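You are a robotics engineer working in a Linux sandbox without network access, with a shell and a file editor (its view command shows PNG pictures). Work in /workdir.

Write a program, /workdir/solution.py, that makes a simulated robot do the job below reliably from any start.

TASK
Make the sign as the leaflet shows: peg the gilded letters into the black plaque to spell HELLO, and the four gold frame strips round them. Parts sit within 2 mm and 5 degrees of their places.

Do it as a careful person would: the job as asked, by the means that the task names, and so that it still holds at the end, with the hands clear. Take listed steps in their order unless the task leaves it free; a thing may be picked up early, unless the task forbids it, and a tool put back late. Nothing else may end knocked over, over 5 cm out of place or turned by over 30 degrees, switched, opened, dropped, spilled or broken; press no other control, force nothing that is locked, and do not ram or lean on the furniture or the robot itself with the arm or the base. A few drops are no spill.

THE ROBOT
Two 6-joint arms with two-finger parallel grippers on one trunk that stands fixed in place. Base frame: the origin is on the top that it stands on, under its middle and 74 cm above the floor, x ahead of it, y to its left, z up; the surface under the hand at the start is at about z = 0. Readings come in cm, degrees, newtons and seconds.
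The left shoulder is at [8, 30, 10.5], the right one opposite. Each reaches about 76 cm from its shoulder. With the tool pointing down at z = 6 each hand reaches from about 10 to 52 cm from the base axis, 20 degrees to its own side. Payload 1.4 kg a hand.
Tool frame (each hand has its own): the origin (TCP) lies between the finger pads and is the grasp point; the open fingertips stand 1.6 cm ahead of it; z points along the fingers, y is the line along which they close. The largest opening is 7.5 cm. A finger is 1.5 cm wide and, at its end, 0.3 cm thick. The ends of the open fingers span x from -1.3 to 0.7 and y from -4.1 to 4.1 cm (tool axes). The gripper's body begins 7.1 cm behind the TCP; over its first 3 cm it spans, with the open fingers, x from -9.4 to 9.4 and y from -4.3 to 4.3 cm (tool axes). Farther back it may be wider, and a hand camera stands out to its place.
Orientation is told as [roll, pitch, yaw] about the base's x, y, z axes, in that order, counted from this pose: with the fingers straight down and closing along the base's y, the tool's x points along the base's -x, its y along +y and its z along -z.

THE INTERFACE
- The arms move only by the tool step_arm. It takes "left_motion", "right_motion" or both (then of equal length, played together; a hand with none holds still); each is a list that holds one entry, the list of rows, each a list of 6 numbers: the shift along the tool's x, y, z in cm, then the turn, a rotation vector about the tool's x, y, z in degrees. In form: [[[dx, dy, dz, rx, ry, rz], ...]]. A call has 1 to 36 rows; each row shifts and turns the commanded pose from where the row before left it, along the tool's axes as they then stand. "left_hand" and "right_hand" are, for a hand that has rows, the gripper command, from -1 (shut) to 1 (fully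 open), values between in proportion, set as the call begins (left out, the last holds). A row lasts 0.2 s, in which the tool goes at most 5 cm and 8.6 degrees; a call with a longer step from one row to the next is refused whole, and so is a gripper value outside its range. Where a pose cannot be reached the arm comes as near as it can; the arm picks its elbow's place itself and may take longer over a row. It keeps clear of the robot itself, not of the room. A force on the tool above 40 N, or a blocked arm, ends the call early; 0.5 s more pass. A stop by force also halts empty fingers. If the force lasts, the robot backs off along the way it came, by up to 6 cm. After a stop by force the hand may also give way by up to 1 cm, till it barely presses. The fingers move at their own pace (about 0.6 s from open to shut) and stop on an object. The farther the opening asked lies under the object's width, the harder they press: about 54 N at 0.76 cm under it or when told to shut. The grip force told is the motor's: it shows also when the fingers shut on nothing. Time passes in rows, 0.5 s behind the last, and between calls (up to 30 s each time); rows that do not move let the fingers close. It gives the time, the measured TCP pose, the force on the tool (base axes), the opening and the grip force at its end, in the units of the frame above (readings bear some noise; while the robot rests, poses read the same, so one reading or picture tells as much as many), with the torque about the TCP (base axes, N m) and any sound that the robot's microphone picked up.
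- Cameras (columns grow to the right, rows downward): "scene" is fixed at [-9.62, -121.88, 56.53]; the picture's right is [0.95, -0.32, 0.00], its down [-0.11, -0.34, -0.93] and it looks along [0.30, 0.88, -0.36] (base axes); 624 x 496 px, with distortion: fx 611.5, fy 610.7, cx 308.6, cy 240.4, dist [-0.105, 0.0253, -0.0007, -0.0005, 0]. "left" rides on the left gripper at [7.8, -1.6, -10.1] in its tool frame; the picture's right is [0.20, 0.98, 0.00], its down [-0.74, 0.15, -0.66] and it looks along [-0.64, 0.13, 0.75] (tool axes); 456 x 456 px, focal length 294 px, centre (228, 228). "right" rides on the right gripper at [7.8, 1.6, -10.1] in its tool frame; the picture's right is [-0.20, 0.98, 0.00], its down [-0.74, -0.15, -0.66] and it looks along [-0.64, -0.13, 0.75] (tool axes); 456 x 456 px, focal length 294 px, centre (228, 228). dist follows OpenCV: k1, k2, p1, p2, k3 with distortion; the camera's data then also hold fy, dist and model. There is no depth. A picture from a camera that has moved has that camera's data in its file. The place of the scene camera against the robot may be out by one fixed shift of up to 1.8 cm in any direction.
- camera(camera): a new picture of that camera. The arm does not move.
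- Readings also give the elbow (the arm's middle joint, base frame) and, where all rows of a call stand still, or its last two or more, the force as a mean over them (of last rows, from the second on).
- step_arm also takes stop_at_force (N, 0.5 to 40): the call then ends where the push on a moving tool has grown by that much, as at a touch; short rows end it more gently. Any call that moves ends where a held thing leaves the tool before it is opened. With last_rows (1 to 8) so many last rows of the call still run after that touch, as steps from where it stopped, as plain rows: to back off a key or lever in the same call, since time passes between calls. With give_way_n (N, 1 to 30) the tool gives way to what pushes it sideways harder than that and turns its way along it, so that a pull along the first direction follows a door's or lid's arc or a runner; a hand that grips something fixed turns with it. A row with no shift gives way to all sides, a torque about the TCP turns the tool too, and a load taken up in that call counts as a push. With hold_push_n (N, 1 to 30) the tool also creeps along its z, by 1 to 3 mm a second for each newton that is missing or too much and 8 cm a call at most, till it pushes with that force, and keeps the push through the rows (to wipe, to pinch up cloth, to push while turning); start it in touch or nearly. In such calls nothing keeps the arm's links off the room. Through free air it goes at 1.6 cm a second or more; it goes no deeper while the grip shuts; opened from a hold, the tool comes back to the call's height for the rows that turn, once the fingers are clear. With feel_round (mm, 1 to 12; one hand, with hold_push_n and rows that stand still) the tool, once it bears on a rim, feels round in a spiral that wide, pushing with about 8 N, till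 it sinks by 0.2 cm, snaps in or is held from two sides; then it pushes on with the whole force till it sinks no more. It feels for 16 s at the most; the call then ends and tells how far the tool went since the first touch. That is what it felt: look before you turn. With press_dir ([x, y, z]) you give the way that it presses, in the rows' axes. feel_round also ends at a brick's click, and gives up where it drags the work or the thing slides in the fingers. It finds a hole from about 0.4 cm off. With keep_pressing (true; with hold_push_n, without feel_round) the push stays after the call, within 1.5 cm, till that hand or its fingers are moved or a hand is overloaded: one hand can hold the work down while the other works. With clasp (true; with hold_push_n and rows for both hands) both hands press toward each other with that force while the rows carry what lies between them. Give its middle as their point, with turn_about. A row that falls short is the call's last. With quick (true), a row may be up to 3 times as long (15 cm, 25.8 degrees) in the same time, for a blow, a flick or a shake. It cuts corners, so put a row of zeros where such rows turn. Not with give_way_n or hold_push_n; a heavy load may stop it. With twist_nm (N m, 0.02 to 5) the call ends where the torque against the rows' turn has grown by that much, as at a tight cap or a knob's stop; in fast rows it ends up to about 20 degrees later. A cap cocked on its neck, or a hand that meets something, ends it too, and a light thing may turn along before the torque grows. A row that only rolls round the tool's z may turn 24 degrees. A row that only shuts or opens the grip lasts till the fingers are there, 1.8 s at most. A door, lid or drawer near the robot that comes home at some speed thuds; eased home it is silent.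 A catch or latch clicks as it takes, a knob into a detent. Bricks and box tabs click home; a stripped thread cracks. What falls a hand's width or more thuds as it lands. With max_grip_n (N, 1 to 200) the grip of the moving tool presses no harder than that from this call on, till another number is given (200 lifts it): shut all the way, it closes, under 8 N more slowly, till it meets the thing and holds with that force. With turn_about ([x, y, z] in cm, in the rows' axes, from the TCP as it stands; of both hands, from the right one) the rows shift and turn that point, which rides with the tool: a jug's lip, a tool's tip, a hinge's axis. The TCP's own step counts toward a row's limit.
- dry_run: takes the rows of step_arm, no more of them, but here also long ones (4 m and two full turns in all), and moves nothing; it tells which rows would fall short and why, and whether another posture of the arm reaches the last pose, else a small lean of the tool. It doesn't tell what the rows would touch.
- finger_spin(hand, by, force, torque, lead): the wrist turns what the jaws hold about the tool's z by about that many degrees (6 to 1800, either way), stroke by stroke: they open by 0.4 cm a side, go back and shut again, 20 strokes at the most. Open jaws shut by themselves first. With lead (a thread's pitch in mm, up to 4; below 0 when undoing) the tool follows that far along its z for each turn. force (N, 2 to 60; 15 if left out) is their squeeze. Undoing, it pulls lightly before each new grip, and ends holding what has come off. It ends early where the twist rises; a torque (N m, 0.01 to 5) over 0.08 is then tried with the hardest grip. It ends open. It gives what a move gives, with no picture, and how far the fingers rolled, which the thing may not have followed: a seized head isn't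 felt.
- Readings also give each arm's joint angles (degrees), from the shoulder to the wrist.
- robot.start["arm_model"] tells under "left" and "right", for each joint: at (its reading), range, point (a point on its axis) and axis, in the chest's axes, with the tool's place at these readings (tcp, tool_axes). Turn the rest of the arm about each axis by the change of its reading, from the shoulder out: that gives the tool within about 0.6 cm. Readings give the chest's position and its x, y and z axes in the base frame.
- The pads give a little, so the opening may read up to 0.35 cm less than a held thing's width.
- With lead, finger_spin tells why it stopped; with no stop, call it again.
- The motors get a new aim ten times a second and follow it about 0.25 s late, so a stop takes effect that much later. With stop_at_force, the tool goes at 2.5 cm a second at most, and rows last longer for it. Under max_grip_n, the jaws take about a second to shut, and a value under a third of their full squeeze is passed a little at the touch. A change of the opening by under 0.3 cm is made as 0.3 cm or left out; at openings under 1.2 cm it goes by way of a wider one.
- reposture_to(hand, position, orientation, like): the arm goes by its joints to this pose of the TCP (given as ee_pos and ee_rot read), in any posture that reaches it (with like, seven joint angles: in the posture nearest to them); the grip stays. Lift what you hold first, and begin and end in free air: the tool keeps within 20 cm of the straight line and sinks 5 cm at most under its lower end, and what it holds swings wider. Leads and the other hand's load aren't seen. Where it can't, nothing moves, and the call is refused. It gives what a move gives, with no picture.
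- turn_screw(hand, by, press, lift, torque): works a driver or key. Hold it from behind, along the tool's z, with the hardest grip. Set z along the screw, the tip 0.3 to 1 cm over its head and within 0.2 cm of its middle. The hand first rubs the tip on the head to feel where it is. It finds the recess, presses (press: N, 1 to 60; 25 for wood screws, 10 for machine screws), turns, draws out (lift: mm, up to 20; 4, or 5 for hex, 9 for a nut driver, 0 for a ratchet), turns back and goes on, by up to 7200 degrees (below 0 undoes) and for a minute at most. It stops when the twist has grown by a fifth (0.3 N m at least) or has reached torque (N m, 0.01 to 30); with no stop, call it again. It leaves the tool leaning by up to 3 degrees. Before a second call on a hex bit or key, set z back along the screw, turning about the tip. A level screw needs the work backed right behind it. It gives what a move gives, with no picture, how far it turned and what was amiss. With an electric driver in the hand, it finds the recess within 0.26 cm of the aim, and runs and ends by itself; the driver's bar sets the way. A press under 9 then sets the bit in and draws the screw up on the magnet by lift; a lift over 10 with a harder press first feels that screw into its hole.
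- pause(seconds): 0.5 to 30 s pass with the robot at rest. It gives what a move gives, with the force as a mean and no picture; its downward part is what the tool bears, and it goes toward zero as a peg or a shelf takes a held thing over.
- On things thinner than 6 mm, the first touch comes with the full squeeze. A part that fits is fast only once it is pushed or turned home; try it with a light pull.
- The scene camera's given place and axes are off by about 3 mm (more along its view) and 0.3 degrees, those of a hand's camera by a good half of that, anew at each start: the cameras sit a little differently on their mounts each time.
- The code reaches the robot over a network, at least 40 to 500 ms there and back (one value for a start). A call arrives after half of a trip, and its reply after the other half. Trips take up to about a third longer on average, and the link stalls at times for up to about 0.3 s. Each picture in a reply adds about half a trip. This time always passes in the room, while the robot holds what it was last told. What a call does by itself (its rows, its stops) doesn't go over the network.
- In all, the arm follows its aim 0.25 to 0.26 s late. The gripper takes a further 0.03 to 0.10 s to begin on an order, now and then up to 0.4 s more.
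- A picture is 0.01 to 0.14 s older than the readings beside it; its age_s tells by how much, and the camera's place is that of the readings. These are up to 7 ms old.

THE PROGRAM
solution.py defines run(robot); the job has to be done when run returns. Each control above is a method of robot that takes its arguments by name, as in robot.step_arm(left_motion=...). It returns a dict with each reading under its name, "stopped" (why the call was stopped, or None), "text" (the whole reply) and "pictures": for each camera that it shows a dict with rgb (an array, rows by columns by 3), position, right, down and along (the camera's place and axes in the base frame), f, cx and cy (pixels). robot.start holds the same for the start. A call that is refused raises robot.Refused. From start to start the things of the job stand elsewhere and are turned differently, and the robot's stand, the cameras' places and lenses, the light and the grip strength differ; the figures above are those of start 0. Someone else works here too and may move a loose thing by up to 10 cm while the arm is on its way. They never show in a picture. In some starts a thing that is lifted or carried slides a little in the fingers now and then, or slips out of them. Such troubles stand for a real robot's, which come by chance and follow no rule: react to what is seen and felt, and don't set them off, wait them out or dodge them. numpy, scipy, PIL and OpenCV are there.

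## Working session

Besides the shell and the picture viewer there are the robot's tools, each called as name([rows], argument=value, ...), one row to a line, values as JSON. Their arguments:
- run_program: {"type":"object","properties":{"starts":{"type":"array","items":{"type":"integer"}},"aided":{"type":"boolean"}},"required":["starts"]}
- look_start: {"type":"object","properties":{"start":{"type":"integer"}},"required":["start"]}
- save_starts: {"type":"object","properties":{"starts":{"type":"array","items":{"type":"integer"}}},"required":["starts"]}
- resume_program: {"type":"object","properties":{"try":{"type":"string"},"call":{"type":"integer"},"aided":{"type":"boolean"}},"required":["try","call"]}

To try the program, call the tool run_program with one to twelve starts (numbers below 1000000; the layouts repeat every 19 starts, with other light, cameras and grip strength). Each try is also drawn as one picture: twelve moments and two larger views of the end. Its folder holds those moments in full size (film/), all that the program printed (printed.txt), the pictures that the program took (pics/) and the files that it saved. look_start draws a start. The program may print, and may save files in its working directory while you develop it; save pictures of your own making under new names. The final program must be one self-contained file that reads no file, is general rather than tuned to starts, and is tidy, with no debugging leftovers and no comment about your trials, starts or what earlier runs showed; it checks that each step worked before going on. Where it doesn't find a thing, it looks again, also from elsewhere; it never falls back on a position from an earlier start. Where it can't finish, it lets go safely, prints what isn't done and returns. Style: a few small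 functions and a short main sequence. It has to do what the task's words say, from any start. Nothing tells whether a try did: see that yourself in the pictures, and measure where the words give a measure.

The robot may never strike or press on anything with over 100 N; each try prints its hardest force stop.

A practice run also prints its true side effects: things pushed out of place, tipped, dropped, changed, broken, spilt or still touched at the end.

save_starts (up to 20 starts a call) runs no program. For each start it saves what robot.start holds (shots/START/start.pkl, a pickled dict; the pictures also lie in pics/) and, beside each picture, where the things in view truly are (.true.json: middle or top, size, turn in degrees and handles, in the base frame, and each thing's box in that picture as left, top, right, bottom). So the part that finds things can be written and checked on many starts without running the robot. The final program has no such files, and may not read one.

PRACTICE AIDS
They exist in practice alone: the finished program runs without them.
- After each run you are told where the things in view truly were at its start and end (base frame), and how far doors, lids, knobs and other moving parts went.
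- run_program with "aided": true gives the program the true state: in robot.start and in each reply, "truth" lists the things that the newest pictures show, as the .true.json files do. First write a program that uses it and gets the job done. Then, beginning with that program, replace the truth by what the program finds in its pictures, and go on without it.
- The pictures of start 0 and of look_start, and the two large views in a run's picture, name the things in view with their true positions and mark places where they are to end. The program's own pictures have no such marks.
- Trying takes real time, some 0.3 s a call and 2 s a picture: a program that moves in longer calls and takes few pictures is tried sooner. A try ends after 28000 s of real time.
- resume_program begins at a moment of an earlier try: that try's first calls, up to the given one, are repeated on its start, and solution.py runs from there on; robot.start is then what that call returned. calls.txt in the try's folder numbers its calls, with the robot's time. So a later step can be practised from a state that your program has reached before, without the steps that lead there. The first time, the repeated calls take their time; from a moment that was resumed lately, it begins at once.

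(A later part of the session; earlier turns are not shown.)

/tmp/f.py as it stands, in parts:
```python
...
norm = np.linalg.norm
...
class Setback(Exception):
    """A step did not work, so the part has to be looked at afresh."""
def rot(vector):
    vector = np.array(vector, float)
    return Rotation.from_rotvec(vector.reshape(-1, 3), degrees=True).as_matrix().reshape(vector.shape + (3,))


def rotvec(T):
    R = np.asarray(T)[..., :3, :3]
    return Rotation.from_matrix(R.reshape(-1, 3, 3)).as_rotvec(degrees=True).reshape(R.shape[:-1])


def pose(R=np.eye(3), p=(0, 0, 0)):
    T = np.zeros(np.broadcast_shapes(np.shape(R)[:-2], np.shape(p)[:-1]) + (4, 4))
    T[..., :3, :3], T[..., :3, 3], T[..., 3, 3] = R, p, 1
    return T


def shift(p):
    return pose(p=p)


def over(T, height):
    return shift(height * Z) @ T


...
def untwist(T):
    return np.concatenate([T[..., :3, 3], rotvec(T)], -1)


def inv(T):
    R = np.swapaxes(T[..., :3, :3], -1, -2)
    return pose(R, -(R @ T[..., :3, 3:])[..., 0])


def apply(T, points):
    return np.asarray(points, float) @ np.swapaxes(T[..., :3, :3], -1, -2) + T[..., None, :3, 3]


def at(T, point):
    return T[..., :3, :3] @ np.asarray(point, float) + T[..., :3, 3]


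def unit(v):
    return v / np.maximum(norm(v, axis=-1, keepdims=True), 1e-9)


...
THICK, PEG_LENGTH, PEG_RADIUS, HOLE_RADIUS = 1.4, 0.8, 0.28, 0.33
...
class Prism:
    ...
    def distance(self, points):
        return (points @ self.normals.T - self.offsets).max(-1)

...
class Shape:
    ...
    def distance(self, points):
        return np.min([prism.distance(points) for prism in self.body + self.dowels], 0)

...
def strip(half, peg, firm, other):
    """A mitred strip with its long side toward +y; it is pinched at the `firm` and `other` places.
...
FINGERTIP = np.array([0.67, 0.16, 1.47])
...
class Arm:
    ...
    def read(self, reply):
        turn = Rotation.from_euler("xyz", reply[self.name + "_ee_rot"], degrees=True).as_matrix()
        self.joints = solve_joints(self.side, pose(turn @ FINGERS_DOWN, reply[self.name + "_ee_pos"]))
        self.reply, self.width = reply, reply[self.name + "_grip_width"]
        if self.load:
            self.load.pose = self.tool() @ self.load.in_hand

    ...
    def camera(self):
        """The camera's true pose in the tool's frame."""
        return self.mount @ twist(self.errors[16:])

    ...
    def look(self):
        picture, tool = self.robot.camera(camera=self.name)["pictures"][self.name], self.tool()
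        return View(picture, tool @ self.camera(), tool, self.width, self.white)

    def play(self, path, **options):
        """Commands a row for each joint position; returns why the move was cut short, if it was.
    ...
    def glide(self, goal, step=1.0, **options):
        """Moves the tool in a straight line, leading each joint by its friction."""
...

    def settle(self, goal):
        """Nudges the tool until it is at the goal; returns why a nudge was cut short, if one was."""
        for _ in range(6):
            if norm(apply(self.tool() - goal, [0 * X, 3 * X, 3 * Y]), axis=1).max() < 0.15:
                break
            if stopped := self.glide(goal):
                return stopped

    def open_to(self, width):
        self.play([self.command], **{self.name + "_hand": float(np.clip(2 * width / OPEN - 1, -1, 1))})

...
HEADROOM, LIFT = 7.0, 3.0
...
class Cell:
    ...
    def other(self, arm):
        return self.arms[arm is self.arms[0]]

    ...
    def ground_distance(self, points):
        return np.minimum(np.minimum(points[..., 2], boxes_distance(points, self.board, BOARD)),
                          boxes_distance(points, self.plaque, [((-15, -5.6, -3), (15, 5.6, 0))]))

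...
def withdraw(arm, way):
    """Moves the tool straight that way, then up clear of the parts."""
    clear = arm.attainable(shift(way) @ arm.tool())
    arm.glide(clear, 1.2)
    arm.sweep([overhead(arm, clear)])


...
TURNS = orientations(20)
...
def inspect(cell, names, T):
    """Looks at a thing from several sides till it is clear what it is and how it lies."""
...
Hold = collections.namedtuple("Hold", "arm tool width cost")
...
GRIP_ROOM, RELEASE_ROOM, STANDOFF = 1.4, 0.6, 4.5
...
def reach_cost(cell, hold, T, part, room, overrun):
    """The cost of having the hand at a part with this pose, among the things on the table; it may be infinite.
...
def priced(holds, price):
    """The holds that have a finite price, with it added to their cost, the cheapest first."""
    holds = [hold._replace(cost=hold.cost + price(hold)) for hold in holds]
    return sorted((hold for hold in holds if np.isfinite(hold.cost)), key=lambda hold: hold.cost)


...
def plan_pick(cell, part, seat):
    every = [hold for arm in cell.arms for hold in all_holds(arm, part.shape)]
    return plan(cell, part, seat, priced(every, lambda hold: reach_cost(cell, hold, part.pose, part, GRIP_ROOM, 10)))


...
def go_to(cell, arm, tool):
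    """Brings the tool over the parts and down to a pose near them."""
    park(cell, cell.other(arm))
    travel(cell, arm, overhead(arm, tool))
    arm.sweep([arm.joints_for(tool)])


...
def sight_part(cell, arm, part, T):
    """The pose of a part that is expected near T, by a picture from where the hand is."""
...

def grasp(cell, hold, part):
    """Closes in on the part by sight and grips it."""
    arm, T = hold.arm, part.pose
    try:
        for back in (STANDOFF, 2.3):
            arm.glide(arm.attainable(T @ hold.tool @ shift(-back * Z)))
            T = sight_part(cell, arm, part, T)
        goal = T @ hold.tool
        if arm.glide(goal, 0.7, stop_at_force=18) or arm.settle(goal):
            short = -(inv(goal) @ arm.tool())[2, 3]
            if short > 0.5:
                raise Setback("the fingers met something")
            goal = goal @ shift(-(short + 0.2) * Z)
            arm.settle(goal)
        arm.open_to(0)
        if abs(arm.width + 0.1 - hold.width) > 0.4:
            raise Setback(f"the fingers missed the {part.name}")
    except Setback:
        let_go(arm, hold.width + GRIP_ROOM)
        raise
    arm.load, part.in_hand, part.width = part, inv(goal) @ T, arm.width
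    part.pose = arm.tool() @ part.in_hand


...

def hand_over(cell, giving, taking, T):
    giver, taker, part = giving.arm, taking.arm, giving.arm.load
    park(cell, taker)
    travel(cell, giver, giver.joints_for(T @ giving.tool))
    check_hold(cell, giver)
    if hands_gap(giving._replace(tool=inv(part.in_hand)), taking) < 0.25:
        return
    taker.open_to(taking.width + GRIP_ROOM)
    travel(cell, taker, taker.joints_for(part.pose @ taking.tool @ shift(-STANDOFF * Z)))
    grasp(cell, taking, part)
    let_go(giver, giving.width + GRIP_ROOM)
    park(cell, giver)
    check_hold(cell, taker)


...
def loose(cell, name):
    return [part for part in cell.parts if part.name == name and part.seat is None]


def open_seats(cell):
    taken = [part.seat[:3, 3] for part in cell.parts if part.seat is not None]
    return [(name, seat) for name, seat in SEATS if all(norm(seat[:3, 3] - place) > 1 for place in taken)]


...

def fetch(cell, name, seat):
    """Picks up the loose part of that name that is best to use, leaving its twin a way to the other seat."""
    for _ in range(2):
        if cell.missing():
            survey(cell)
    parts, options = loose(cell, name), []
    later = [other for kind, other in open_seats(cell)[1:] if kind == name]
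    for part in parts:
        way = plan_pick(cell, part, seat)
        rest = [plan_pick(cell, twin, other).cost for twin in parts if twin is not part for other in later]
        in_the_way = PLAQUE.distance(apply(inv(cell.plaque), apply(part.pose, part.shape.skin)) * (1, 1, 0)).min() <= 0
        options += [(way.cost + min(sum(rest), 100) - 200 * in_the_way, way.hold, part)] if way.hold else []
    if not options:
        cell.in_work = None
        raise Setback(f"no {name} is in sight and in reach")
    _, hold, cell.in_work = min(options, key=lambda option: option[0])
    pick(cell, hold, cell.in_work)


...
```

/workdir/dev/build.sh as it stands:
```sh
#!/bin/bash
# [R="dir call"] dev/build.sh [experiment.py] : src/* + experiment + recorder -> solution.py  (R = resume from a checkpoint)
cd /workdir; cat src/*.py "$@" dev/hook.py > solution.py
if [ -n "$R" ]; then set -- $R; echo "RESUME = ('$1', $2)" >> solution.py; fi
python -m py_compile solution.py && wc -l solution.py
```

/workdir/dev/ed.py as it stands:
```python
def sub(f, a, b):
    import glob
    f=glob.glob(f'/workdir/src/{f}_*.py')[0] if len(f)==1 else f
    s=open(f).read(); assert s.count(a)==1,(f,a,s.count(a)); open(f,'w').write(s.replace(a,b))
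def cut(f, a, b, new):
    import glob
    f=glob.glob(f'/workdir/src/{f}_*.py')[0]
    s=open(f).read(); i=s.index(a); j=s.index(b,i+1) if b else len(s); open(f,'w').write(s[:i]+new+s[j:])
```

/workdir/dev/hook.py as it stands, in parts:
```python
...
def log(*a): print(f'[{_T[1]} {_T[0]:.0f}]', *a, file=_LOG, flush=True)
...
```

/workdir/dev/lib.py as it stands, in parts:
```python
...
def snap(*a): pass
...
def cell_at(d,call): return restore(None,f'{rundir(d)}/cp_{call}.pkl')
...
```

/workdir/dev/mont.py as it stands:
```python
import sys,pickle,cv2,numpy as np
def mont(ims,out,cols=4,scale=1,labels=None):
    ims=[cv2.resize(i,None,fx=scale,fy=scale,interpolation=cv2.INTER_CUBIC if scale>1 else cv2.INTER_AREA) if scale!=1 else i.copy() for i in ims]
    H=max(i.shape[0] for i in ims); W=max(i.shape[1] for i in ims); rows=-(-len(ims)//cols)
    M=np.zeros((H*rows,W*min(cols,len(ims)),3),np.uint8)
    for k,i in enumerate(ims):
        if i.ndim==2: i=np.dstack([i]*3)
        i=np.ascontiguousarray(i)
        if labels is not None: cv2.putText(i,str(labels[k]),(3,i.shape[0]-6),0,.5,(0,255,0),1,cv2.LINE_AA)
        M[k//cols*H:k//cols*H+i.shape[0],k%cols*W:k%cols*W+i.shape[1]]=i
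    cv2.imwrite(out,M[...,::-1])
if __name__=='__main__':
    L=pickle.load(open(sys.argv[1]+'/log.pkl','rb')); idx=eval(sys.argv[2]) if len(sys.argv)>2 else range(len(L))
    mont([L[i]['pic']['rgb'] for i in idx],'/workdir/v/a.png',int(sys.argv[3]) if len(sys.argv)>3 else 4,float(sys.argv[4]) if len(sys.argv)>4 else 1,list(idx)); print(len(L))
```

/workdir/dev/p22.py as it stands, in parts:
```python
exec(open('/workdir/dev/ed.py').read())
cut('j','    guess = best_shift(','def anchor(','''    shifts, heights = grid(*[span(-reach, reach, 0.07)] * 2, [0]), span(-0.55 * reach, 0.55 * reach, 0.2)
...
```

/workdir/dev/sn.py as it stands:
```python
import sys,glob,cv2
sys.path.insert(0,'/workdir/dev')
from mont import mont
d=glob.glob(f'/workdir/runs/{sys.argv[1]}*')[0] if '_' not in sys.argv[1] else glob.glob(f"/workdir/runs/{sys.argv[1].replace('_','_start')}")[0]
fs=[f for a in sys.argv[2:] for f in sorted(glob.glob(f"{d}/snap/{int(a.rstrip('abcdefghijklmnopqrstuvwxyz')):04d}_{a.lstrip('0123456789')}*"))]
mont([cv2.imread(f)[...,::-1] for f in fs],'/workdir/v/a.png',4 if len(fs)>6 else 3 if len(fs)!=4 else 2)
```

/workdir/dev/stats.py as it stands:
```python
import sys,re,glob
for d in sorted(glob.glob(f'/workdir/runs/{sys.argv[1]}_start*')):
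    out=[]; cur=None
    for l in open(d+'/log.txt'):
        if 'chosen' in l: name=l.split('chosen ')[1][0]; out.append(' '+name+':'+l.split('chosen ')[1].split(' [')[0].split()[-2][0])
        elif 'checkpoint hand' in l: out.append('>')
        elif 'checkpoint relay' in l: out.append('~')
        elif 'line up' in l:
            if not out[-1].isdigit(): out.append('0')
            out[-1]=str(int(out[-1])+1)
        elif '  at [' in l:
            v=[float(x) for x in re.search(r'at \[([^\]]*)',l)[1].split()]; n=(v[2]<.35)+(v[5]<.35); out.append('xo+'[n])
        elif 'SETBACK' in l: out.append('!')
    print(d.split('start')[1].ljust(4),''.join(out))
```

View /workdir/v/a.png

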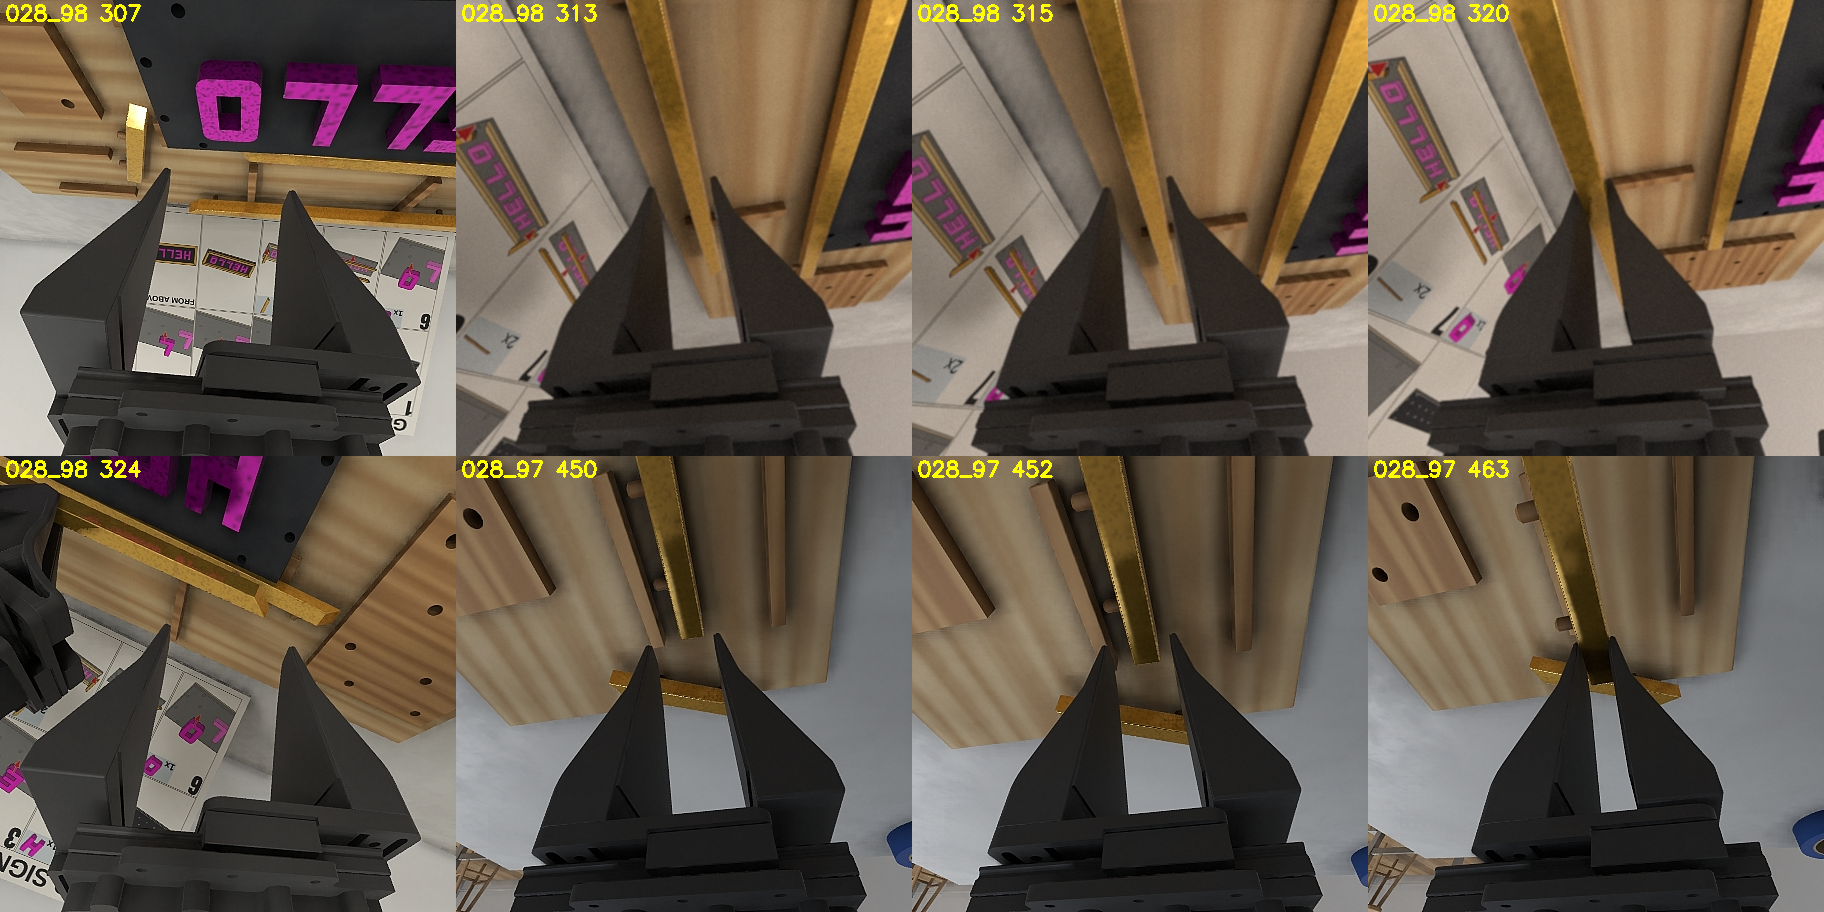

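```bash
cd /workdir && cat src/a_geometry.py && python - <<'E'
import glob,re
n=0;big=[]
for f in sorted(glob.glob('/workdir/runs/02[2368]_*/log.txt')):
    L=open(f).read().split('\n')
    for i,l in enumerate(L):
        if 'gripped' in l:
            n+=1; F=[float(x) for x in l.rsplit('[',1)[1].strip(']').split()]
            c=int(l[1:].split()[0]); j=i-1
            while 'sight' not in L[j]: j-=1
            c0=int(L[j][1:].split()[0])
            if 'stopped' in L[i-1] or abs(F[2])>9 or c-c0>6: big.append((f.split('/')[-2],c-c0,'stopped' in L[i-1],l[:120]))
        if 'met something' in l: big.append((f,l))
print(n); [print(b) for b in big]
E
```

```text
"""Peg the letters of HELLO and the four frame strips into the black plaque.

Both arms are first calibrated on the plaque's holes. Each loose part is then measured by fitting its
model to hand-camera pictures, picked up, passed from hand to hand where it lies the wrong way up or
out of reach of its place, pegged in and checked. Lengths are in cm and angles in degrees.
"""
import collections
import contextlib
import copy
import functools
import itertools

import cv2
import numpy as np
from scipy.optimize import least_squares
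from scipy.spatial.transform import Rotation

# ---------------------------------------------------------------------------------------- geometry

X, Y, Z = np.eye(3)
norm = np.linalg.norm
RANDOM = np.random.default_rng(0)


class Setback(Exception):
    """A step did not work, so the part has to be looked at afresh."""


def rot(vector):
    vector = np.array(vector, float)
    return Rotation.from_rotvec(vector.reshape(-1, 3), degrees=True).as_matrix().reshape(vector.shape + (3,))


def rotvec(T):
    R = np.asarray(T)[..., :3, :3]
    return Rotation.from_matrix(R.reshape(-1, 3, 3)).as_rotvec(degrees=True).reshape(R.shape[:-1])


def pose(R=np.eye(3), p=(0, 0, 0)):
    T = np.zeros(np.broadcast_shapes(np.shape(R)[:-2], np.shape(p)[:-1]) + (4, 4))
    T[..., :3, :3], T[..., :3, 3], T[..., 3, 3] = R, p, 1
    return T


def shift(p):
    return pose(p=p)


def over(T, height):
    return shift(height * Z) @ T


def twist(x):
    """The pose made of a shift x[:3] and a rotation vector x[3:]."""
    x = np.asarray(x, float)
    return pose(rot(x[..., 3:]), x[..., :3])


def untwist(T):
    return np.concatenate([T[..., :3, 3], rotvec(T)], -1)


def inv(T):
    R = np.swapaxes(T[..., :3, :3], -1, -2)
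    return pose(R, -(R @ T[..., :3, 3:])[..., 0])


def apply(T, points):
    return np.asarray(points, float) @ np.swapaxes(T[..., :3, :3], -1, -2) + T[..., None, :3, 3]


def at(T, point):
    return T[..., :3, :3] @ np.asarray(point, float) + T[..., :3, 3]


def unit(v):
    return v / np.maximum(norm(v, axis=-1, keepdims=True), 1e-9)


def angle(a, b):
    return np.degrees(np.arccos(np.clip((unit(a) * unit(b)).sum(-1), -1, 1)))


def grid(*axes):
    return np.stack(np.meshgrid(*axes, indexing="ij"), -1).reshape(-1, len(axes)).astype(float)


def span(low, high, step):
    return np.linspace(low, high, int(np.ceil((high - low) / step - 1e-6)) + 1)


def box_distance(points, low, high):
    outside = np.maximum(np.asarray(low, points.dtype) - points, points - np.asarray(high, points.dtype))
    x, y, z = np.moveaxis(np.maximum(outside, 0), -1, 0)
    deepest = np.maximum(np.maximum(outside[..., 0], outside[..., 1]), outside[..., 2])
    return np.sqrt(x * x + y * y + z * z) + np.minimum(deepest, 0)


def box_points(low, high, step):
    points = grid(*[span(a, b, step) for a, b in zip(low, high)])
    return points[box_distance(points, low, high) > -1e-6]


def orientations(step):
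    """Rotations spread evenly, about `step` degrees apart."""
    count = int(41253 / step ** 2)
    k = np.arange(count) + 0.5
    turns = [(a, b, c) for a, b in zip(137.508 * k, np.degrees(np.arccos(1 - 2 * k / count)))
             for c in np.arange(0, 360, step)]
    return Rotation.from_euler("ZYZ", turns, degrees=True).as_matrix()


569
('/workdir/runs/022_start21/log.txt', '[478 922] SETBACK the fingers met something ')
('022_start24', 4, True, '[327 738] gripped 3.6 3.4 55.6 [-0.1  -0.1  -0.06  0.29 -0.41 -0.09] [2.  0.8 0.3]')
('022_start28', 7, False, '[242 528] gripped 1.1 1.0 52.3 [-0.07 -0.05 -0.03  0.16 -0.21 -0.43] [0.6 0.5 0.3]')
('022_start41', 7, False, '[372 659] gripped 1.2 1.11 51.6 [ 0.04 -0.05 -0.    0.1  -0.11  0.11] [5.5 4.2 1.1]')
('023_start57', 4, False, '[314 643] gripped 1.1 1.01 54.0 [ 0.19  0.03 -0.    0.09  0.58 -0.1 ] [ 1.4 -1.9 10.4]')
('023_start57', 7, False, '[436 835] gripped 1.2 1.08 53.6 [-0.09 -0.24 -0.19  0.54 -0.07 -0.09] [ 0.  -1.3 -0.3]')
('023_start64', 7, False, '[209 429] gripped 5 4.9 56.7 [ 0.06  0.05 -0.02 -0.2   0.18  0.04] [6.3 1.  1.1]')
('023_start69', 8, False, '[304 700] gripped 5 4.89 54.8 [-0.14  0.2   0.   -0.41 -0.02 -0.01] [-2.4 -1.4  1.4]')
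('023_start70', 8, False, '[210 479] gripped 5 4.93 58.9 [-0.01 -0.23  0.11  0.69 -0.37 -0.62] [-3.5 -1.8 13. ]')
('023_start71', 7, False, '[329 710] gripped 1.2 1.1 56.8 [ 0.06  0.07 -0.02 -0.1   0.15 -0.19] [-6.2  4.9 -0.2]')
('/workdir/runs/023_start75/log.txt', '[305 760] SETBACK the fingers met something ')
('026_start78', 8, False, '[425 728] gripped 1.4 1.27 58.9 [ 0.06 -0.39  0.14  1.08 -0.01  0.12] [-4.8 -1.4 28.9]')
('026_start78', 8, False, '[444 756] gripped 1.2 1.09 58.3 [ 0.25  0.04  0.04 -0.02  0.48 -0.9 ] [-1.1  0.1  0.1]')
('026_start81', 7, False, '[237 465] gripped 5 4.9 56.4 [ 0.06  0.02 -0.02  0.04 -0.13  0.03] [-0.3  0.2  2.8]')
('026_start83', 8, False, '[460 874] gripped 1.2 1.09 57.1 [-0.18  0.03 -0.15 -0.16 -0.25 -0.08] [-5.8 -0.4  0.1]')
('026_start87', 7, False, '[355 660] gripped 1.2 1.09 60.4 [-0.01  0.03  0.06 -0.04 -0.05 -0.17] [4.7 3.4 1.3]')
('028_start88', 8, False, '[387 739] gripped 1.2 1.07 55.3 [ 0.09 -0.05 -0.03  0.06  0.13 -0.23] [ 5.6 -4.1  7.1]')
('028_start89', 7, False, '[215 511] gripped 5 4.97 59.1 [ 0.04 -0.14  0.06 -0.02 -0.03 -0.09] [-3.2 -1.5  9.2]')
('028_start90', 8, False, '[326 613] gripped 1.2 1.1 56.7 [ 0.13 -0.03  0.2   0.26  0.28 -0.23] [-2.7  1.9  1.2]')
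('028_start93', 7, False, '[274 589] gripped 1.1 1.0 59.2 [-0.01 -0.01  0.02 -0.2  -0.01  0.06] [1.1 2.2 2.6]')
('028_start97', 8, False, '[283 590] gripped 1.1 0.96 59.1 [-0.13  0.1  -0.19 -0.33 -0.05  0.14] [5.  1.1 3.4]')
('028_start97', 8, True, '[460 876] gripped 1.4 1.29 59.2 [ 0.04 -0.23 -0.49  0.32  0.03 -0.25] [-3.  -0.9 10.6]')
```

```bash
cd /workdir && rm -rf src_ctx8 && cp -r src src_ctx8 && cat > dev/p23.py <<'E'
exec(open('/workdir/dev/ed.py').read())
sub('e','''        self.reply, self.width = reply, reply[self.name + "_grip_width"]
        self.force, self.squeeze = np.array(reply[self.name + "_force"]), reply[self.name + "_grasp_force"]  # DEV
''','''        self.reply, self.width, self.force = reply, reply[self.name + "_grip_width"], reply[self.name + "_force"]
        self.squeeze = reply[self.name + "_grasp_force"]  # DEV
''')
cut('e','    def settle(','    def open_to(','''    def reach(self, goal):
        """Moves the tool to the goal, nudging it until it is there; returns whether something holds it up."""
        stopped = self.glide(goal, 0.7, stop_at_force=18)
        for _ in range(6):
            if stopped or self.force @ goal[:3, 2] < -16:
                return True
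            if norm(apply(self.tool() - goal, [0 * X, 3 * X, 3 * Y]), axis=1).max() < 0.15:
                break
            stopped = self.glide(goal)
        return False

''')
sub('j','''def grasp(cell, hold, part):
''','''def close_in(arm, goal, width):
    """Brings the open fingers round a part, narrowing them if they meet something; returns where they get to."""
    if arm.reach(goal):
        log('  held up', untwist(inv(goal) @ arm.tool()), arm.force)  # DEV
        arm.glide(arm.tool() @ shift(-0.5 * Z))
        arm.open_to(width + RELEASE_ROOM)
        if arm.reach(goal):
            log('  held up again', untwist(inv(goal) @ arm.tool()), arm.force)  # DEV
            short = -(inv(goal) @ arm.tool())[2, 3]
            if short > 0.5:
                raise Setback("the fingers met something")
            goal = goal @ shift(-(short + 0.2) * Z)
            arm.glide(goal)
    return goal


def grasp(cell, hold, part):
''')
cut('j','''        goal = T @ hold.tool
        if arm.glide''','''        arm.open_to(0)
        log('gripped''','''        goal = close_in(arm, T @ hold.tool, hold.width)
''')
open('/workdir/src/i_plan.py','w').write(open('/workdir/src_ctx8/i_plan.py').read().rstrip('\n')+'''


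def plan_slide(cell, part, seat):
    """The shift over the ground after which a hemmed-in part is best to pick up, or None."""
    start, options = part.pose, [(np.inf, None)]
    for way in rot(np.c_[0:360:30] * Z) @ X:
        slides = np.c_[0.3:3.1:0.3] * way
        points = apply(shift(slides + 0.3 * Z) @ start, part.shape.skin)
        gaps = [cell.ground_distance(points)] + [other.distance(points) for other in cell.parts if other is not part]
        free = slides[np.minimum.accumulate(np.min(gaps, (0, 2))) > -0.1]
        if len(free) > 2:
            part.pose = shift(free[-1]) @ start
            options.append((plan_pick(cell, part, seat).cost, free[-1]))
    part.pose = start
    log('slides', [(round(c, 1), s) for c, s in options])  # DEV
    return min(options, key=lambda option: option[0])[1]


def touches(cell, part):
    """Holds with the shut fingertips on top of a part, near its middle, the cheapest first."""
    spot = min(((x, y, THICK / 2) for x, y, axis, _ in part.shape.pinches if axis[2]), key=norm)
    tools = pose(TURNS[TURNS[:, 2, 2] < -0.85], at(part.pose, spot) + THICK / 2 * Z) @ shift(-FINGERTIP[2] * Z)
    holds = [Hold(arm, inv(part.pose) @ tool, 0, 0) for arm in cell.arms for tool in tools]
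    return priced(holds, lambda hold: reach_cost(cell, hold, part.pose, part, 0, 0))


''')
sub('j','''def hand_over(''','''def slide_out(cell, touch, part, slide):
    """Drags a part over the ground under the shut fingertips."""
    arm = touch.arm
    arm.open_to(0)
    go_to(cell, arm, over(part.pose @ touch.tool, LIFT))
    tool = sight_part(cell, arm, part, part.pose) @ touch.tool
    arm.reach(over(tool, 0.1))
    arm.play([arm.command] * 8, hold_push_n=5)
    log('  touch', untwist(inv(tool) @ arm.tool()), arm.force)  # DEV
    arm.glide(shift(slide + 0.3 * unit(slide)) @ arm.tool(), 0.15, hold_push_n=5)
    log('  slid', arm.tool()[:3, 3] - tool[:3, 3], arm.force); snap('slid', arm.look(), part.shape, shift(slide) @ part.pose)  # DEV
    withdraw(arm, LIFT * Z)


def hand_over(''')
sub('k','''def fetch(''','''def make_room(cell, parts, seat):
    """Slides one of these parts, which no hand can grip, into the open, if that can be done."""
    cell.in_work = None
    for part in parts:
        holds = touches(cell, part)
        if holds and (slide := plan_slide(cell, part, seat)) is not None:
            cell.in_work = part
            return slide_out(cell, holds[0], part, slide)


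def fetch(''')
sub('k','''        cell.in_work = None
        raise Setback(f"no {name} is in sight and in reach")
''','''        make_room(cell, parts, seat)
        raise Setback(f"no {name} is in sight and free to be gripped")
''')
E
python dev/p23.py && dev/final.sh /tmp/f.py && grep -n 'settle' src/*.py; cat > dev/t74.py <<'E'
exec(open('/workdir/dev/lib.py').read())
cell=cell_at('028_98',376); name,seat=open_seats(cell)[0]; part=loose(cell,name)[0]
t=time.time(); h=touches(cell,part); print(len(h),[(x.arm.name,round(x.cost,1),untwist(part.pose@x.tool)) for x in h[:3]],time.time()-t)
print(plan_slide(cell,part,seat),time.time()-t)
E
python dev/t74.py
```

```text
1920 lines
unused globals ['run']
unused attrs set()
25 [('left', np.float64(3.3), array([  36.63,    0.4 ,    4.08,  104.85, -115.35,    1.32])), ('left', np.float64(3.6), array([  36.63,    0.4 ,    4.08,   83.43, -132.13,    7.1 ])), ('right', np.float64(4.9), array([  36.55,   -0.31,    4.14, -104.66, -123.75,   -0.1 ]))] 0.20454668998718262
slides [(inf, None), (np.float64(20.4), array([1.8, 0. , 0. ])), (np.float64(19.9), array([2.08, 1.2 , 0.  ])), (np.float64(24.5), array([1.5, 2.6, 0. ])), (np.float64(31.2), array([0., 3., 0.])), (inf, array([-0., -3.,  0.])), (np.float64(23.9), array([ 1.5, -2.6,  0. ])), (np.float64(36.3), array([ 1.3 , -0.75,  0.  ]))]
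[2.08 1.2  0.  ] 6.084850549697876
```

```bash
cd /workdir && R="028_start98 376" dev/build.sh
```

```text
2011 solution.py
```

resume_program(try="028_start98", call=376)

```text
start 98: the program ran to its end; ended at 1403 s after 280 calls; force stops 0; side effects: none; picture: runs/029_start98/film.png
truly, at the start (base frame, cm): gilded letter middle [29.4, -38.3, 2.2], turned 124.0 degrees; gilded letter middle [20.3, 24.5, 1.1], turned 165.0 degrees; gilded letter middle [51.7, 20.5, 1.1], turned -80.0 degrees; gilded letter middle [27.8, 34.6, 1.1], turned 101.0 degrees; gilded letter middle [36.3, 35.6, 1.1], turned -151.0 degrees; long frame strip middle [40.7, -5.0, 2.4], turned -90.0 degrees; long frame strip middle [45.5, -5.0, 2.4], turned 90.0 degrees; short frame strip middle [37.2, -43.5, 1.3], turned 136.0 degrees; short frame strip middle [37.6, -23.9, 1.7], turned 161.0 degrees; black sign plaque middle [30.1, -5.0, 1.8], turned -90.0 degrees; sign project board middle [35.7, -5.0, 1.1], turned -90.0 degrees; sign leaflet middle [61.5, -7.7, 13.3], turned -93.0 degrees
truly, at the end (base frame, cm): gilded letter middle [30.1, 4.5, 2.7], turned 90.0 degrees; gilded letter middle [30.1, -0.3, 2.7], turned -90.0 degrees; gilded letter middle [30.1, -9.9, 2.7], turned -91.0 degrees; gilded letter middle [30.1, -5.1, 2.7], turned -90.0 degrees; gilded letter middle [30.1, -14.7, 2.7], turned 90.0 degrees; long frame strip middle [25.1, -5.1, 2.7], turned -90.0 degrees; long frame strip middle [35.1, -5.1, 2.7], turned 90.0 degrees; short frame strip middle [30.1, -19.4, 2.7], turned 0.0 degrees; short frame strip middle [30.1, 9.3, 2.7], turned -180.0 degrees
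390 Setback: no long strip is in sight and free to be gripped
The sign is made.
```

```bash
cd /workdir && grep -v ' sign \[' runs/029_start98/log.txt | cut -c1-190 | head -60; python dev/stats.py 029; python dev/sn.py 029_98 381 382 383 384 385 386 387 388 
```

```text
[376 0] == checkpoint long strip
[376 0] slides [(inf, None), (np.float64(20.4), array([1.8, 0. , 0. ])), (np.float64(19.9), array([2.08, 1.2 , 0.  ])), (np.float64(24.5), array([1.5, 2.6, 0. ])), (np.float64(31.2), array([
[380 854] sight [-0.07  0.    0.   -0.   -0.02  0.24] 0.7 0.86
[386 864]   touch [ 0.14  0.12 -0.15 -0.16  0.28 -0.07] [-2.6, 3.6, 5.6]
[387 869]   slid [ 2.17  1.13 -1.02] [-4.0, 0.7, 2.2]
[390 873] SETBACK no long strip is in sight and free to be gripped 
[412 922] inspect long strip [36.28  0.05  1.52 79.79 77.72 60.85] 33 [('lo', 31)] 0.57 0.74
[418 940] inspect long strip [ 37.61   0.05   1.63 -52.52 -50.82  76.69] 98 [('lo', 93)] 0.69 0.73
[418 940] == checkpoint long strip
[418 940] chosen long strip left 42.0 [   7.35   -1.3     0.7    15.7  -119.27 -119.27] 1.4 part [ 37.61   0.05   1.63 -52.52 -50.82  76.69]
[423 952] sight [-0.2  -0.11 -0.01 -0.07  0.24  0.12] 0.82 0.9
[425 955] sight [-0.14  0.09 -0.02 -0.1   0.19  0.02] 0.77 0.9
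[430 962]   held up [ 0.15  0.03 -0.09 -0.12  0.35  0.16] [4.1, 5.6, 15.9]
[436 970] gripped 1.4 1.3 52.3 [ 0.06  0.11  0.06 -0.04 -0.07 -0.35] [5.2, 1.1, 5.8]
[439 974]   in hand [ 0.02  0.05 -0.   -0.02 -0.01 -0.42] 0.77 0.92
[439 974] handover right [ -0.68   0.     1.87   0.   150.     0.  ] 1.2 [ 33.27   2.24  18.01 -82.79 -42.4  101.96] 2.0212152939051977
[439 974] == checkpoint hand
[441 977]   in hand [ 0.01  0.01 -0.    0.   -0.01  0.07] 0.77 0.81
[445 988] sight [-0.07  0.05  0.03  0.31  0.02  0.02] 0.45 0.75
[447 990] sight [ 0.14 -0.09 -0.03 -0.04 -0.09 -0.25] 0.44 0.72
[451 997] gripped 1.2 1.12 52.0 [-0.01 -0.01  0.04  0.07  0.   -0.17] [0.9, 2.1, -0.3]
[456 1006]   in hand [-0.1  -0.03 -0.01 -0.    0.21  0.03] 0.52 0.75
[456 1006] == checkpoint peg
[462 1017]   in hand [ 0.03 -0.03 -0.11  0.44  0.94  0.37] 0.76 0.81
[465 1022]   in hand [ 0.01 -0.04  0.09  0.24  0.12 -0.01] 0.76 0.82
[465 1022] line up [-0.02  0.17  0.02 -0.02  0.12 -0.07] [-0.3, -0.4, 1.6]
[468 1026]   in hand [-0.04 -0.    0.03  0.14  0.09 -0.03] 0.76 0.82
[468 1026] line up [ 0.07  0.14  0.14  0.07  0.09 -0.08] [-0.2, -0.3, 2.2]
[471 1031]   in hand [ 0.01  0.01 -0.05  0.14 -0.04 -0.08] 0.76 0.81
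[471 1031] line up [-0.16  0.03  0.01 -0.16  0.    0.03] [1.2, 0.6, 1.8]
[474 1035]   in hand [ 0.03 -0.01  0.01  0.13  0.11 -0.02] 0.74 0.82
[474 1035] line up [-0.04 -0.03 -0.04 -0.04 -0.03  0.03] [-0.6, -0.8, 1.8]
[477 1039]   in hand [-0.06  0.01  0.03  0.07  1.07  0.01] 0.77 0.82
[477 1039]   at [ 0.01  0.07  0.19  0.01 -0.2  -0.24] [-1.0, -0.7, 7.2]
[479 1048]   stopped: stopped in row 6 (right hand): the force on the tool changed by as much as was asked; the commanded pose now lies on the row's line, as far along as the tool got
[479 1048]   pushed [ 0.12 -0.02 -0.04  0.12 -0.27 -0.13] [-2.5, -3.4, 3.3]
[488 1061] seated long strip [-0.01 -0.08] 0.67 0.86; [-0.   -0.07] 0.68 0.86; [0.06 1.42] 0.31 0.71; flip 1.1
[488 1061] == checkpoint short strip
[488 1061] chosen short strip right 53.4 [  3.7   -1.35   0.7    0.   127.28 127.28] 1.4 part [ 37.14 -24.51   1.57 -85.99  14.83 -15.27]
[493 1083] sight [-0.05  0.11  0.   -0.18  0.06  0.28] 0.45 0.87
[495 1086] sight [ 0.07  0.06  0.   -0.22  0.07 -0.01] 0.47 0.85
[499 1092] gripped 1.4 1.3 51.9 [ 0.1   0.02 -0.03 -0.08  0.52  0.01] [-2.1, 0.6, 0.2]
[502 1095]   in hand [-0.18 -0.03 -0.01  0.01 -0.11 -0.01] 0.39 0.86
[502 1095] handover left [ -0.35   0.     2.     0.   165.     0.  ] 1.2 [ 29.04   1.25  12.91 -37.29  -8.22 -14.82] 1.1226954440345736
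[502 1095] == checkpoint hand
[504 1101]   in hand [-0.01 -0.01 -0.01  0.01 -0.2   0.04] 0.52 0.84
[508 1108] sight [-0.05 -0.17  0.12 -0.14 -0.21 -0.43] 0.71 0.76
[510 1110] sight [-0.02  0.02 -0.08 -0.07 -0.04 -0.05] 0.72 0.75
[512 1114] gripped 1.2 1.12 52.7 [-0.15  0.04  0.06 -0.24 -0.01 -0.04] [1.4, -0.1, 2.4]
[517 1123]   in hand [ 0.02  0.02 -0.   -0.01 -0.02  0.08] 0.72 0.75
[517 1123] == checkpoint peg
[523 1133]   in hand [-0.01  0.04  0.19  0.12  0.28  0.15] 0.59 0.79
[526 1139]   in hand [ 0.04  0.02  0.08  0.01 -0.54 -0.15] 0.58 0.84
[526 1139] line up [-0.01  0.09 -0.24 -0.01  0.1  -0.21] [0.4, 1.2, 0.8]
[529 1143]   in hand [ 0.01  0.    0.02 -0.05 -0.01 -0.15] 0.56 0.84
[529 1143] line up [-0.13  0.05 -0.09 -0.13  0.05 -0.1 ] [-1.2, 1.0, 0.5]
[532 1148]   in hand [ 0.01 -0.01 -0.02  0.04 -0.13  0.08] 0.54 0.82
[532 1148] line up [ 0.03 -0.08 -0.01  0.03 -0.09 -0.02] [-0.4, 0.9, 1.3]
[533 1152]   stopped: stopped in row 5 (left hand): the force on the tool changed by as much as was asked; the commanded pose now lies on the row's line, as far along as the tool got
[535 1152]   in hand [-0.    0.01  0.01  0.09 -0.04  0.06] 0.57 0.85
98   ! l:l>4+ s:r>3xx2x+ s:r>>2x+
```

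View /workdir/v/a.png

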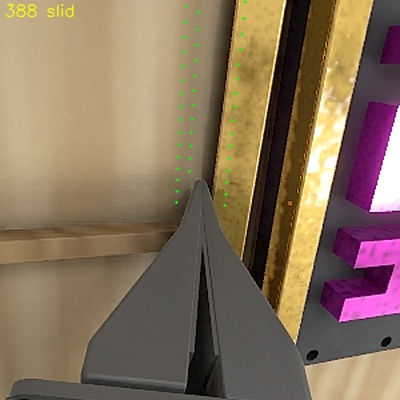

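```bash
cd /workdir && cat > dev/x_slide.py <<'E'


def truth(arm):
    r = arm.robot.camera(camera="scene")
    log('   truth', [(t['name'][:5], t['centre'], t['yaw']) for t in r.get('truth', []) if 'strip' in t['name']])


def make_sign(cell):
    truth(cell.arms[0])
    short = min(loose(cell, "short strip"), key=lambda p: abs(p.pose[1, 3] + 24))
    long = loose(cell, "long strip")[0]
    for part, slide in ((long, 1.2 * X), (short, 2 * X), (short, -2 * X), (short, -1.0 * Y), (short, 1.0 * Y)):
        log('== slide', part.name, slide, untwist(part.pose))
        hold = touches(cell, part)[0]
        slide_out(cell, hold, part, slide)
        truth(hold.arm)
        new = inspect(cell, [part.name], shift(slide / 2) @ pose(rot(np.degrees(np.arctan2(part.pose[1, 0], part.pose[0, 0])) * Z), at(part.pose, part.shape.middle)))
        log('   moved', at(new.pose, part.shape.middle) - at(part.pose, part.shape.middle), rotvec(new.pose @ inv(part.pose)))
        part.pose = new.pose
    raise RuntimeError('enough')
E
R="028_start98 376" dev/build.sh dev/x_slide.py; python - <<'E'
import json,glob
print(json.load(open(glob.glob('/workdir/shots/0/pics/*scene*.true.json')[0]))[:2] if glob.glob('/workdir/shots/0/pics/*scene*.true.json') else glob.glob('/workdir/shots/0/*'))
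E
```

```text
2031 solution.pyTraceback (most recent call last):
  File "<stdin>", line 2, in <module>
KeyError: slice(None, 2, None)
```

resume_program(try="028_start98", call=376, aided=true)

```text
start 98: the program ran to its end; ended at 980 s after 61 calls; force stops 0; side effects: none; picture: runs/030_start98/film.png
truly, at the start (base frame, cm): gilded letter middle [29.4, -38.3, 2.2], turned 124.0 degrees; gilded letter middle [20.3, 24.5, 1.1], turned 165.0 degrees; gilded letter middle [51.7, 20.5, 1.1], turned -80.0 degrees; gilded letter middle [27.8, 34.6, 1.1], turned 101.0 degrees; gilded letter middle [36.3, 35.6, 1.1], turned -151.0 degrees; long frame strip middle [40.7, -5.0, 2.4], turned -90.0 degrees; long frame strip middle [45.5, -5.0, 2.4], turned 90.0 degrees; short frame strip middle [37.2, -43.5, 1.3], turned 136.0 degrees; short frame strip middle [37.6, -23.9, 1.7], turned 161.0 degrees; black sign plaque middle [30.1, -5.0, 1.8], turned -90.0 degrees; sign project board middle [35.7, -5.0, 1.1], turned -90.0 degrees; sign leaflet middle [61.5, -7.7, 13.3], turned -93.0 degrees
truly, at the end (base frame, cm): gilded letter middle [30.1, 4.5, 2.7], turned 90.0 degrees; gilded letter middle [30.1, -0.3, 2.7], turned -90.0 degrees; gilded letter middle [30.1, -9.8, 2.7], turned -91.0 degrees; gilded letter middle [30.1, -5.0, 2.7], turned -90.0 degrees; gilded letter middle [30.1, -14.7, 2.7], turned 90.0 degrees; long frame strip middle [37.5, 0.3, 1.8], turned -92.0 degrees; long frame strip middle [35.1, -5.1, 2.7], turned 90.0 degrees; short frame strip middle [37.2, -43.5, 1.3], turned 136.0 degrees; short frame strip middle [37.6, -23.9, 1.7], turned 161.0 degrees; black sign plaque middle [30.1, -5.0, 1.8],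 turned -90.0 degrees; sign project board middle [35.7, -5.0, 1.1], turned -90.0 degrees; sign leaflet middle [61.5, -7.7, 13.3], turned -93.0 degrees
Traceback (most recent call last):
  File "solution.py", line 2027, in run
    try: _run(robot)
         ~~~~^^^^^^^
  File "solution.py", line 1937, in run
    make_sign(cell)
    ~~~~~~~~~^^^^^^
  File "solution.py", line 1963, in make_sign
    log('   moved', at(new.pose, part.shape.middle) - at(part.pose, part.shape.middle), rotvec(new.pose @ inv(part.pose)))
                       ^^^^^^^^
AttributeError: 'NoneType' object has no attribute 'pose'
```

```bash
cd /workdir && ls && wc -l src/*.py && tail -60 runs/030_start98/log.txt
```

```text
__pycache__
dev
pics
runs
shots
solution.py
src
src_ctx2
src_ctx3
src_ctx4
src_ctx5
src_ctx7
src_ctx8
start0
v
  112 src/a_geometry.py
  186 src/b_shapes.py
  112 src/c_arm.py
  233 src/d_vision.py
  158 src/e_robot.py
  181 src/f_room.py
  118 src/g_calibration.py
  210 src/h_survey.py
  174 src/i_plan.py
  325 src/j_handle.py
  136 src/k_main.py
 1945 total
[377 0]    truth [('long ', [36.8, 0.4, 2.1], -90.0), ('long ', [35.1, -5.1, 2.7], 90.0), ('short', [37.2, -43.5, 1.3], 136.0), ('short', [37.6, -23.9, 1.7], 161.0)]
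[377 0] == slide long strip [1.2 0.  0. ] [ 36.9   -0.02   2.05 -68.93 -70.63  67.3 ]
[381 847] sight [-0.05 -0.    0.    0.   -0.03 -0.09] 0.51 0.88
[388 859]   touch [ 0.11  0.08 -0.13 -0.7  -0.35 -0.1 ] [-4.3, 4.2, 6.3]
[389 862]   slid [ 1.48 -0.01 -0.17] [-4.7, 1.7, 4.8]
[393 866]    truth [('long ', [37.5, 0.3, 1.8], -92.0), ('long ', [35.1, -5.1, 2.7], 90.0), ('short', [37.2, -43.5, 1.3], 136.0), ('short', [37.6, -23.9, 1.7], 161.0)]
[403 893] inspect long strip [ 37.54  -0.1    1.57 -51.92 -50.62  77.42] 12 [('lo', 12)] 0.64 0.54
[409 911] inspect long strip [ 37.52  -0.07   1.63 -49.78 -48.4   78.3 ] 18 [('lo', 17)] 0.64 0.47
[419 937] inspect long strip [ 37.52  -0.05   1.67 -49.65 -48.28  78.36] 23 [('lo', 23)] 0.64 0.46
[419 937]    moved [ 0.69 -0.02 -0.05] [-1.1  27.88 -0.99]
[419 937] == slide short strip [2. 0. 0.] [ 37.14 -24.51   1.57 -85.99  14.83 -15.27]
[424 952] sight [ 0.12 -0.05  0.   -0.09 -0.02 -0.56] 0.41 0.74
[426 958]   touch [ 0.17 -0.03 -0.11 -0.1   0.41  0.02] [-2.4, -1.5, 4.3]
[427 962]   slid [0.9  0.36 0.1 ] [-6.3, -1.4, 5.0]
[431 966]    truth [('long ', [37.5, 0.3, 1.8], -92.0), ('long ', [35.1, -5.1, 2.7], 90.0), ('short', [37.2, -43.5, 1.3], 136.0), ('short', [37.6, -23.9, 1.7], 161.0)]
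[437 979] inspect short strip [ 36.86 -24.66   1.49 -81.96  15.3  -15.67] -2 [('sh', -3)] 0.09 0.0
[437 979] Traceback (most recent call last):
  File "solution.py", line 2027, in run
    try: _run(robot)
         ~~~~^^^^^^^
  File "solution.py", line 1937, in run
    make_sign(cell)
    ~~~~~~~~~^^^^^^
  File "solution.py", line 1963, in make_sign
    log('   moved', at(new.pose, part.shape.middle) - at(part.pose, part.shape.middle), rotvec(new.pose @ inv(part.pose)))
                       ^^^^^^^^
AttributeError: 'NoneType' object has no attribute 'pose'

[437 979] cpu 13
```

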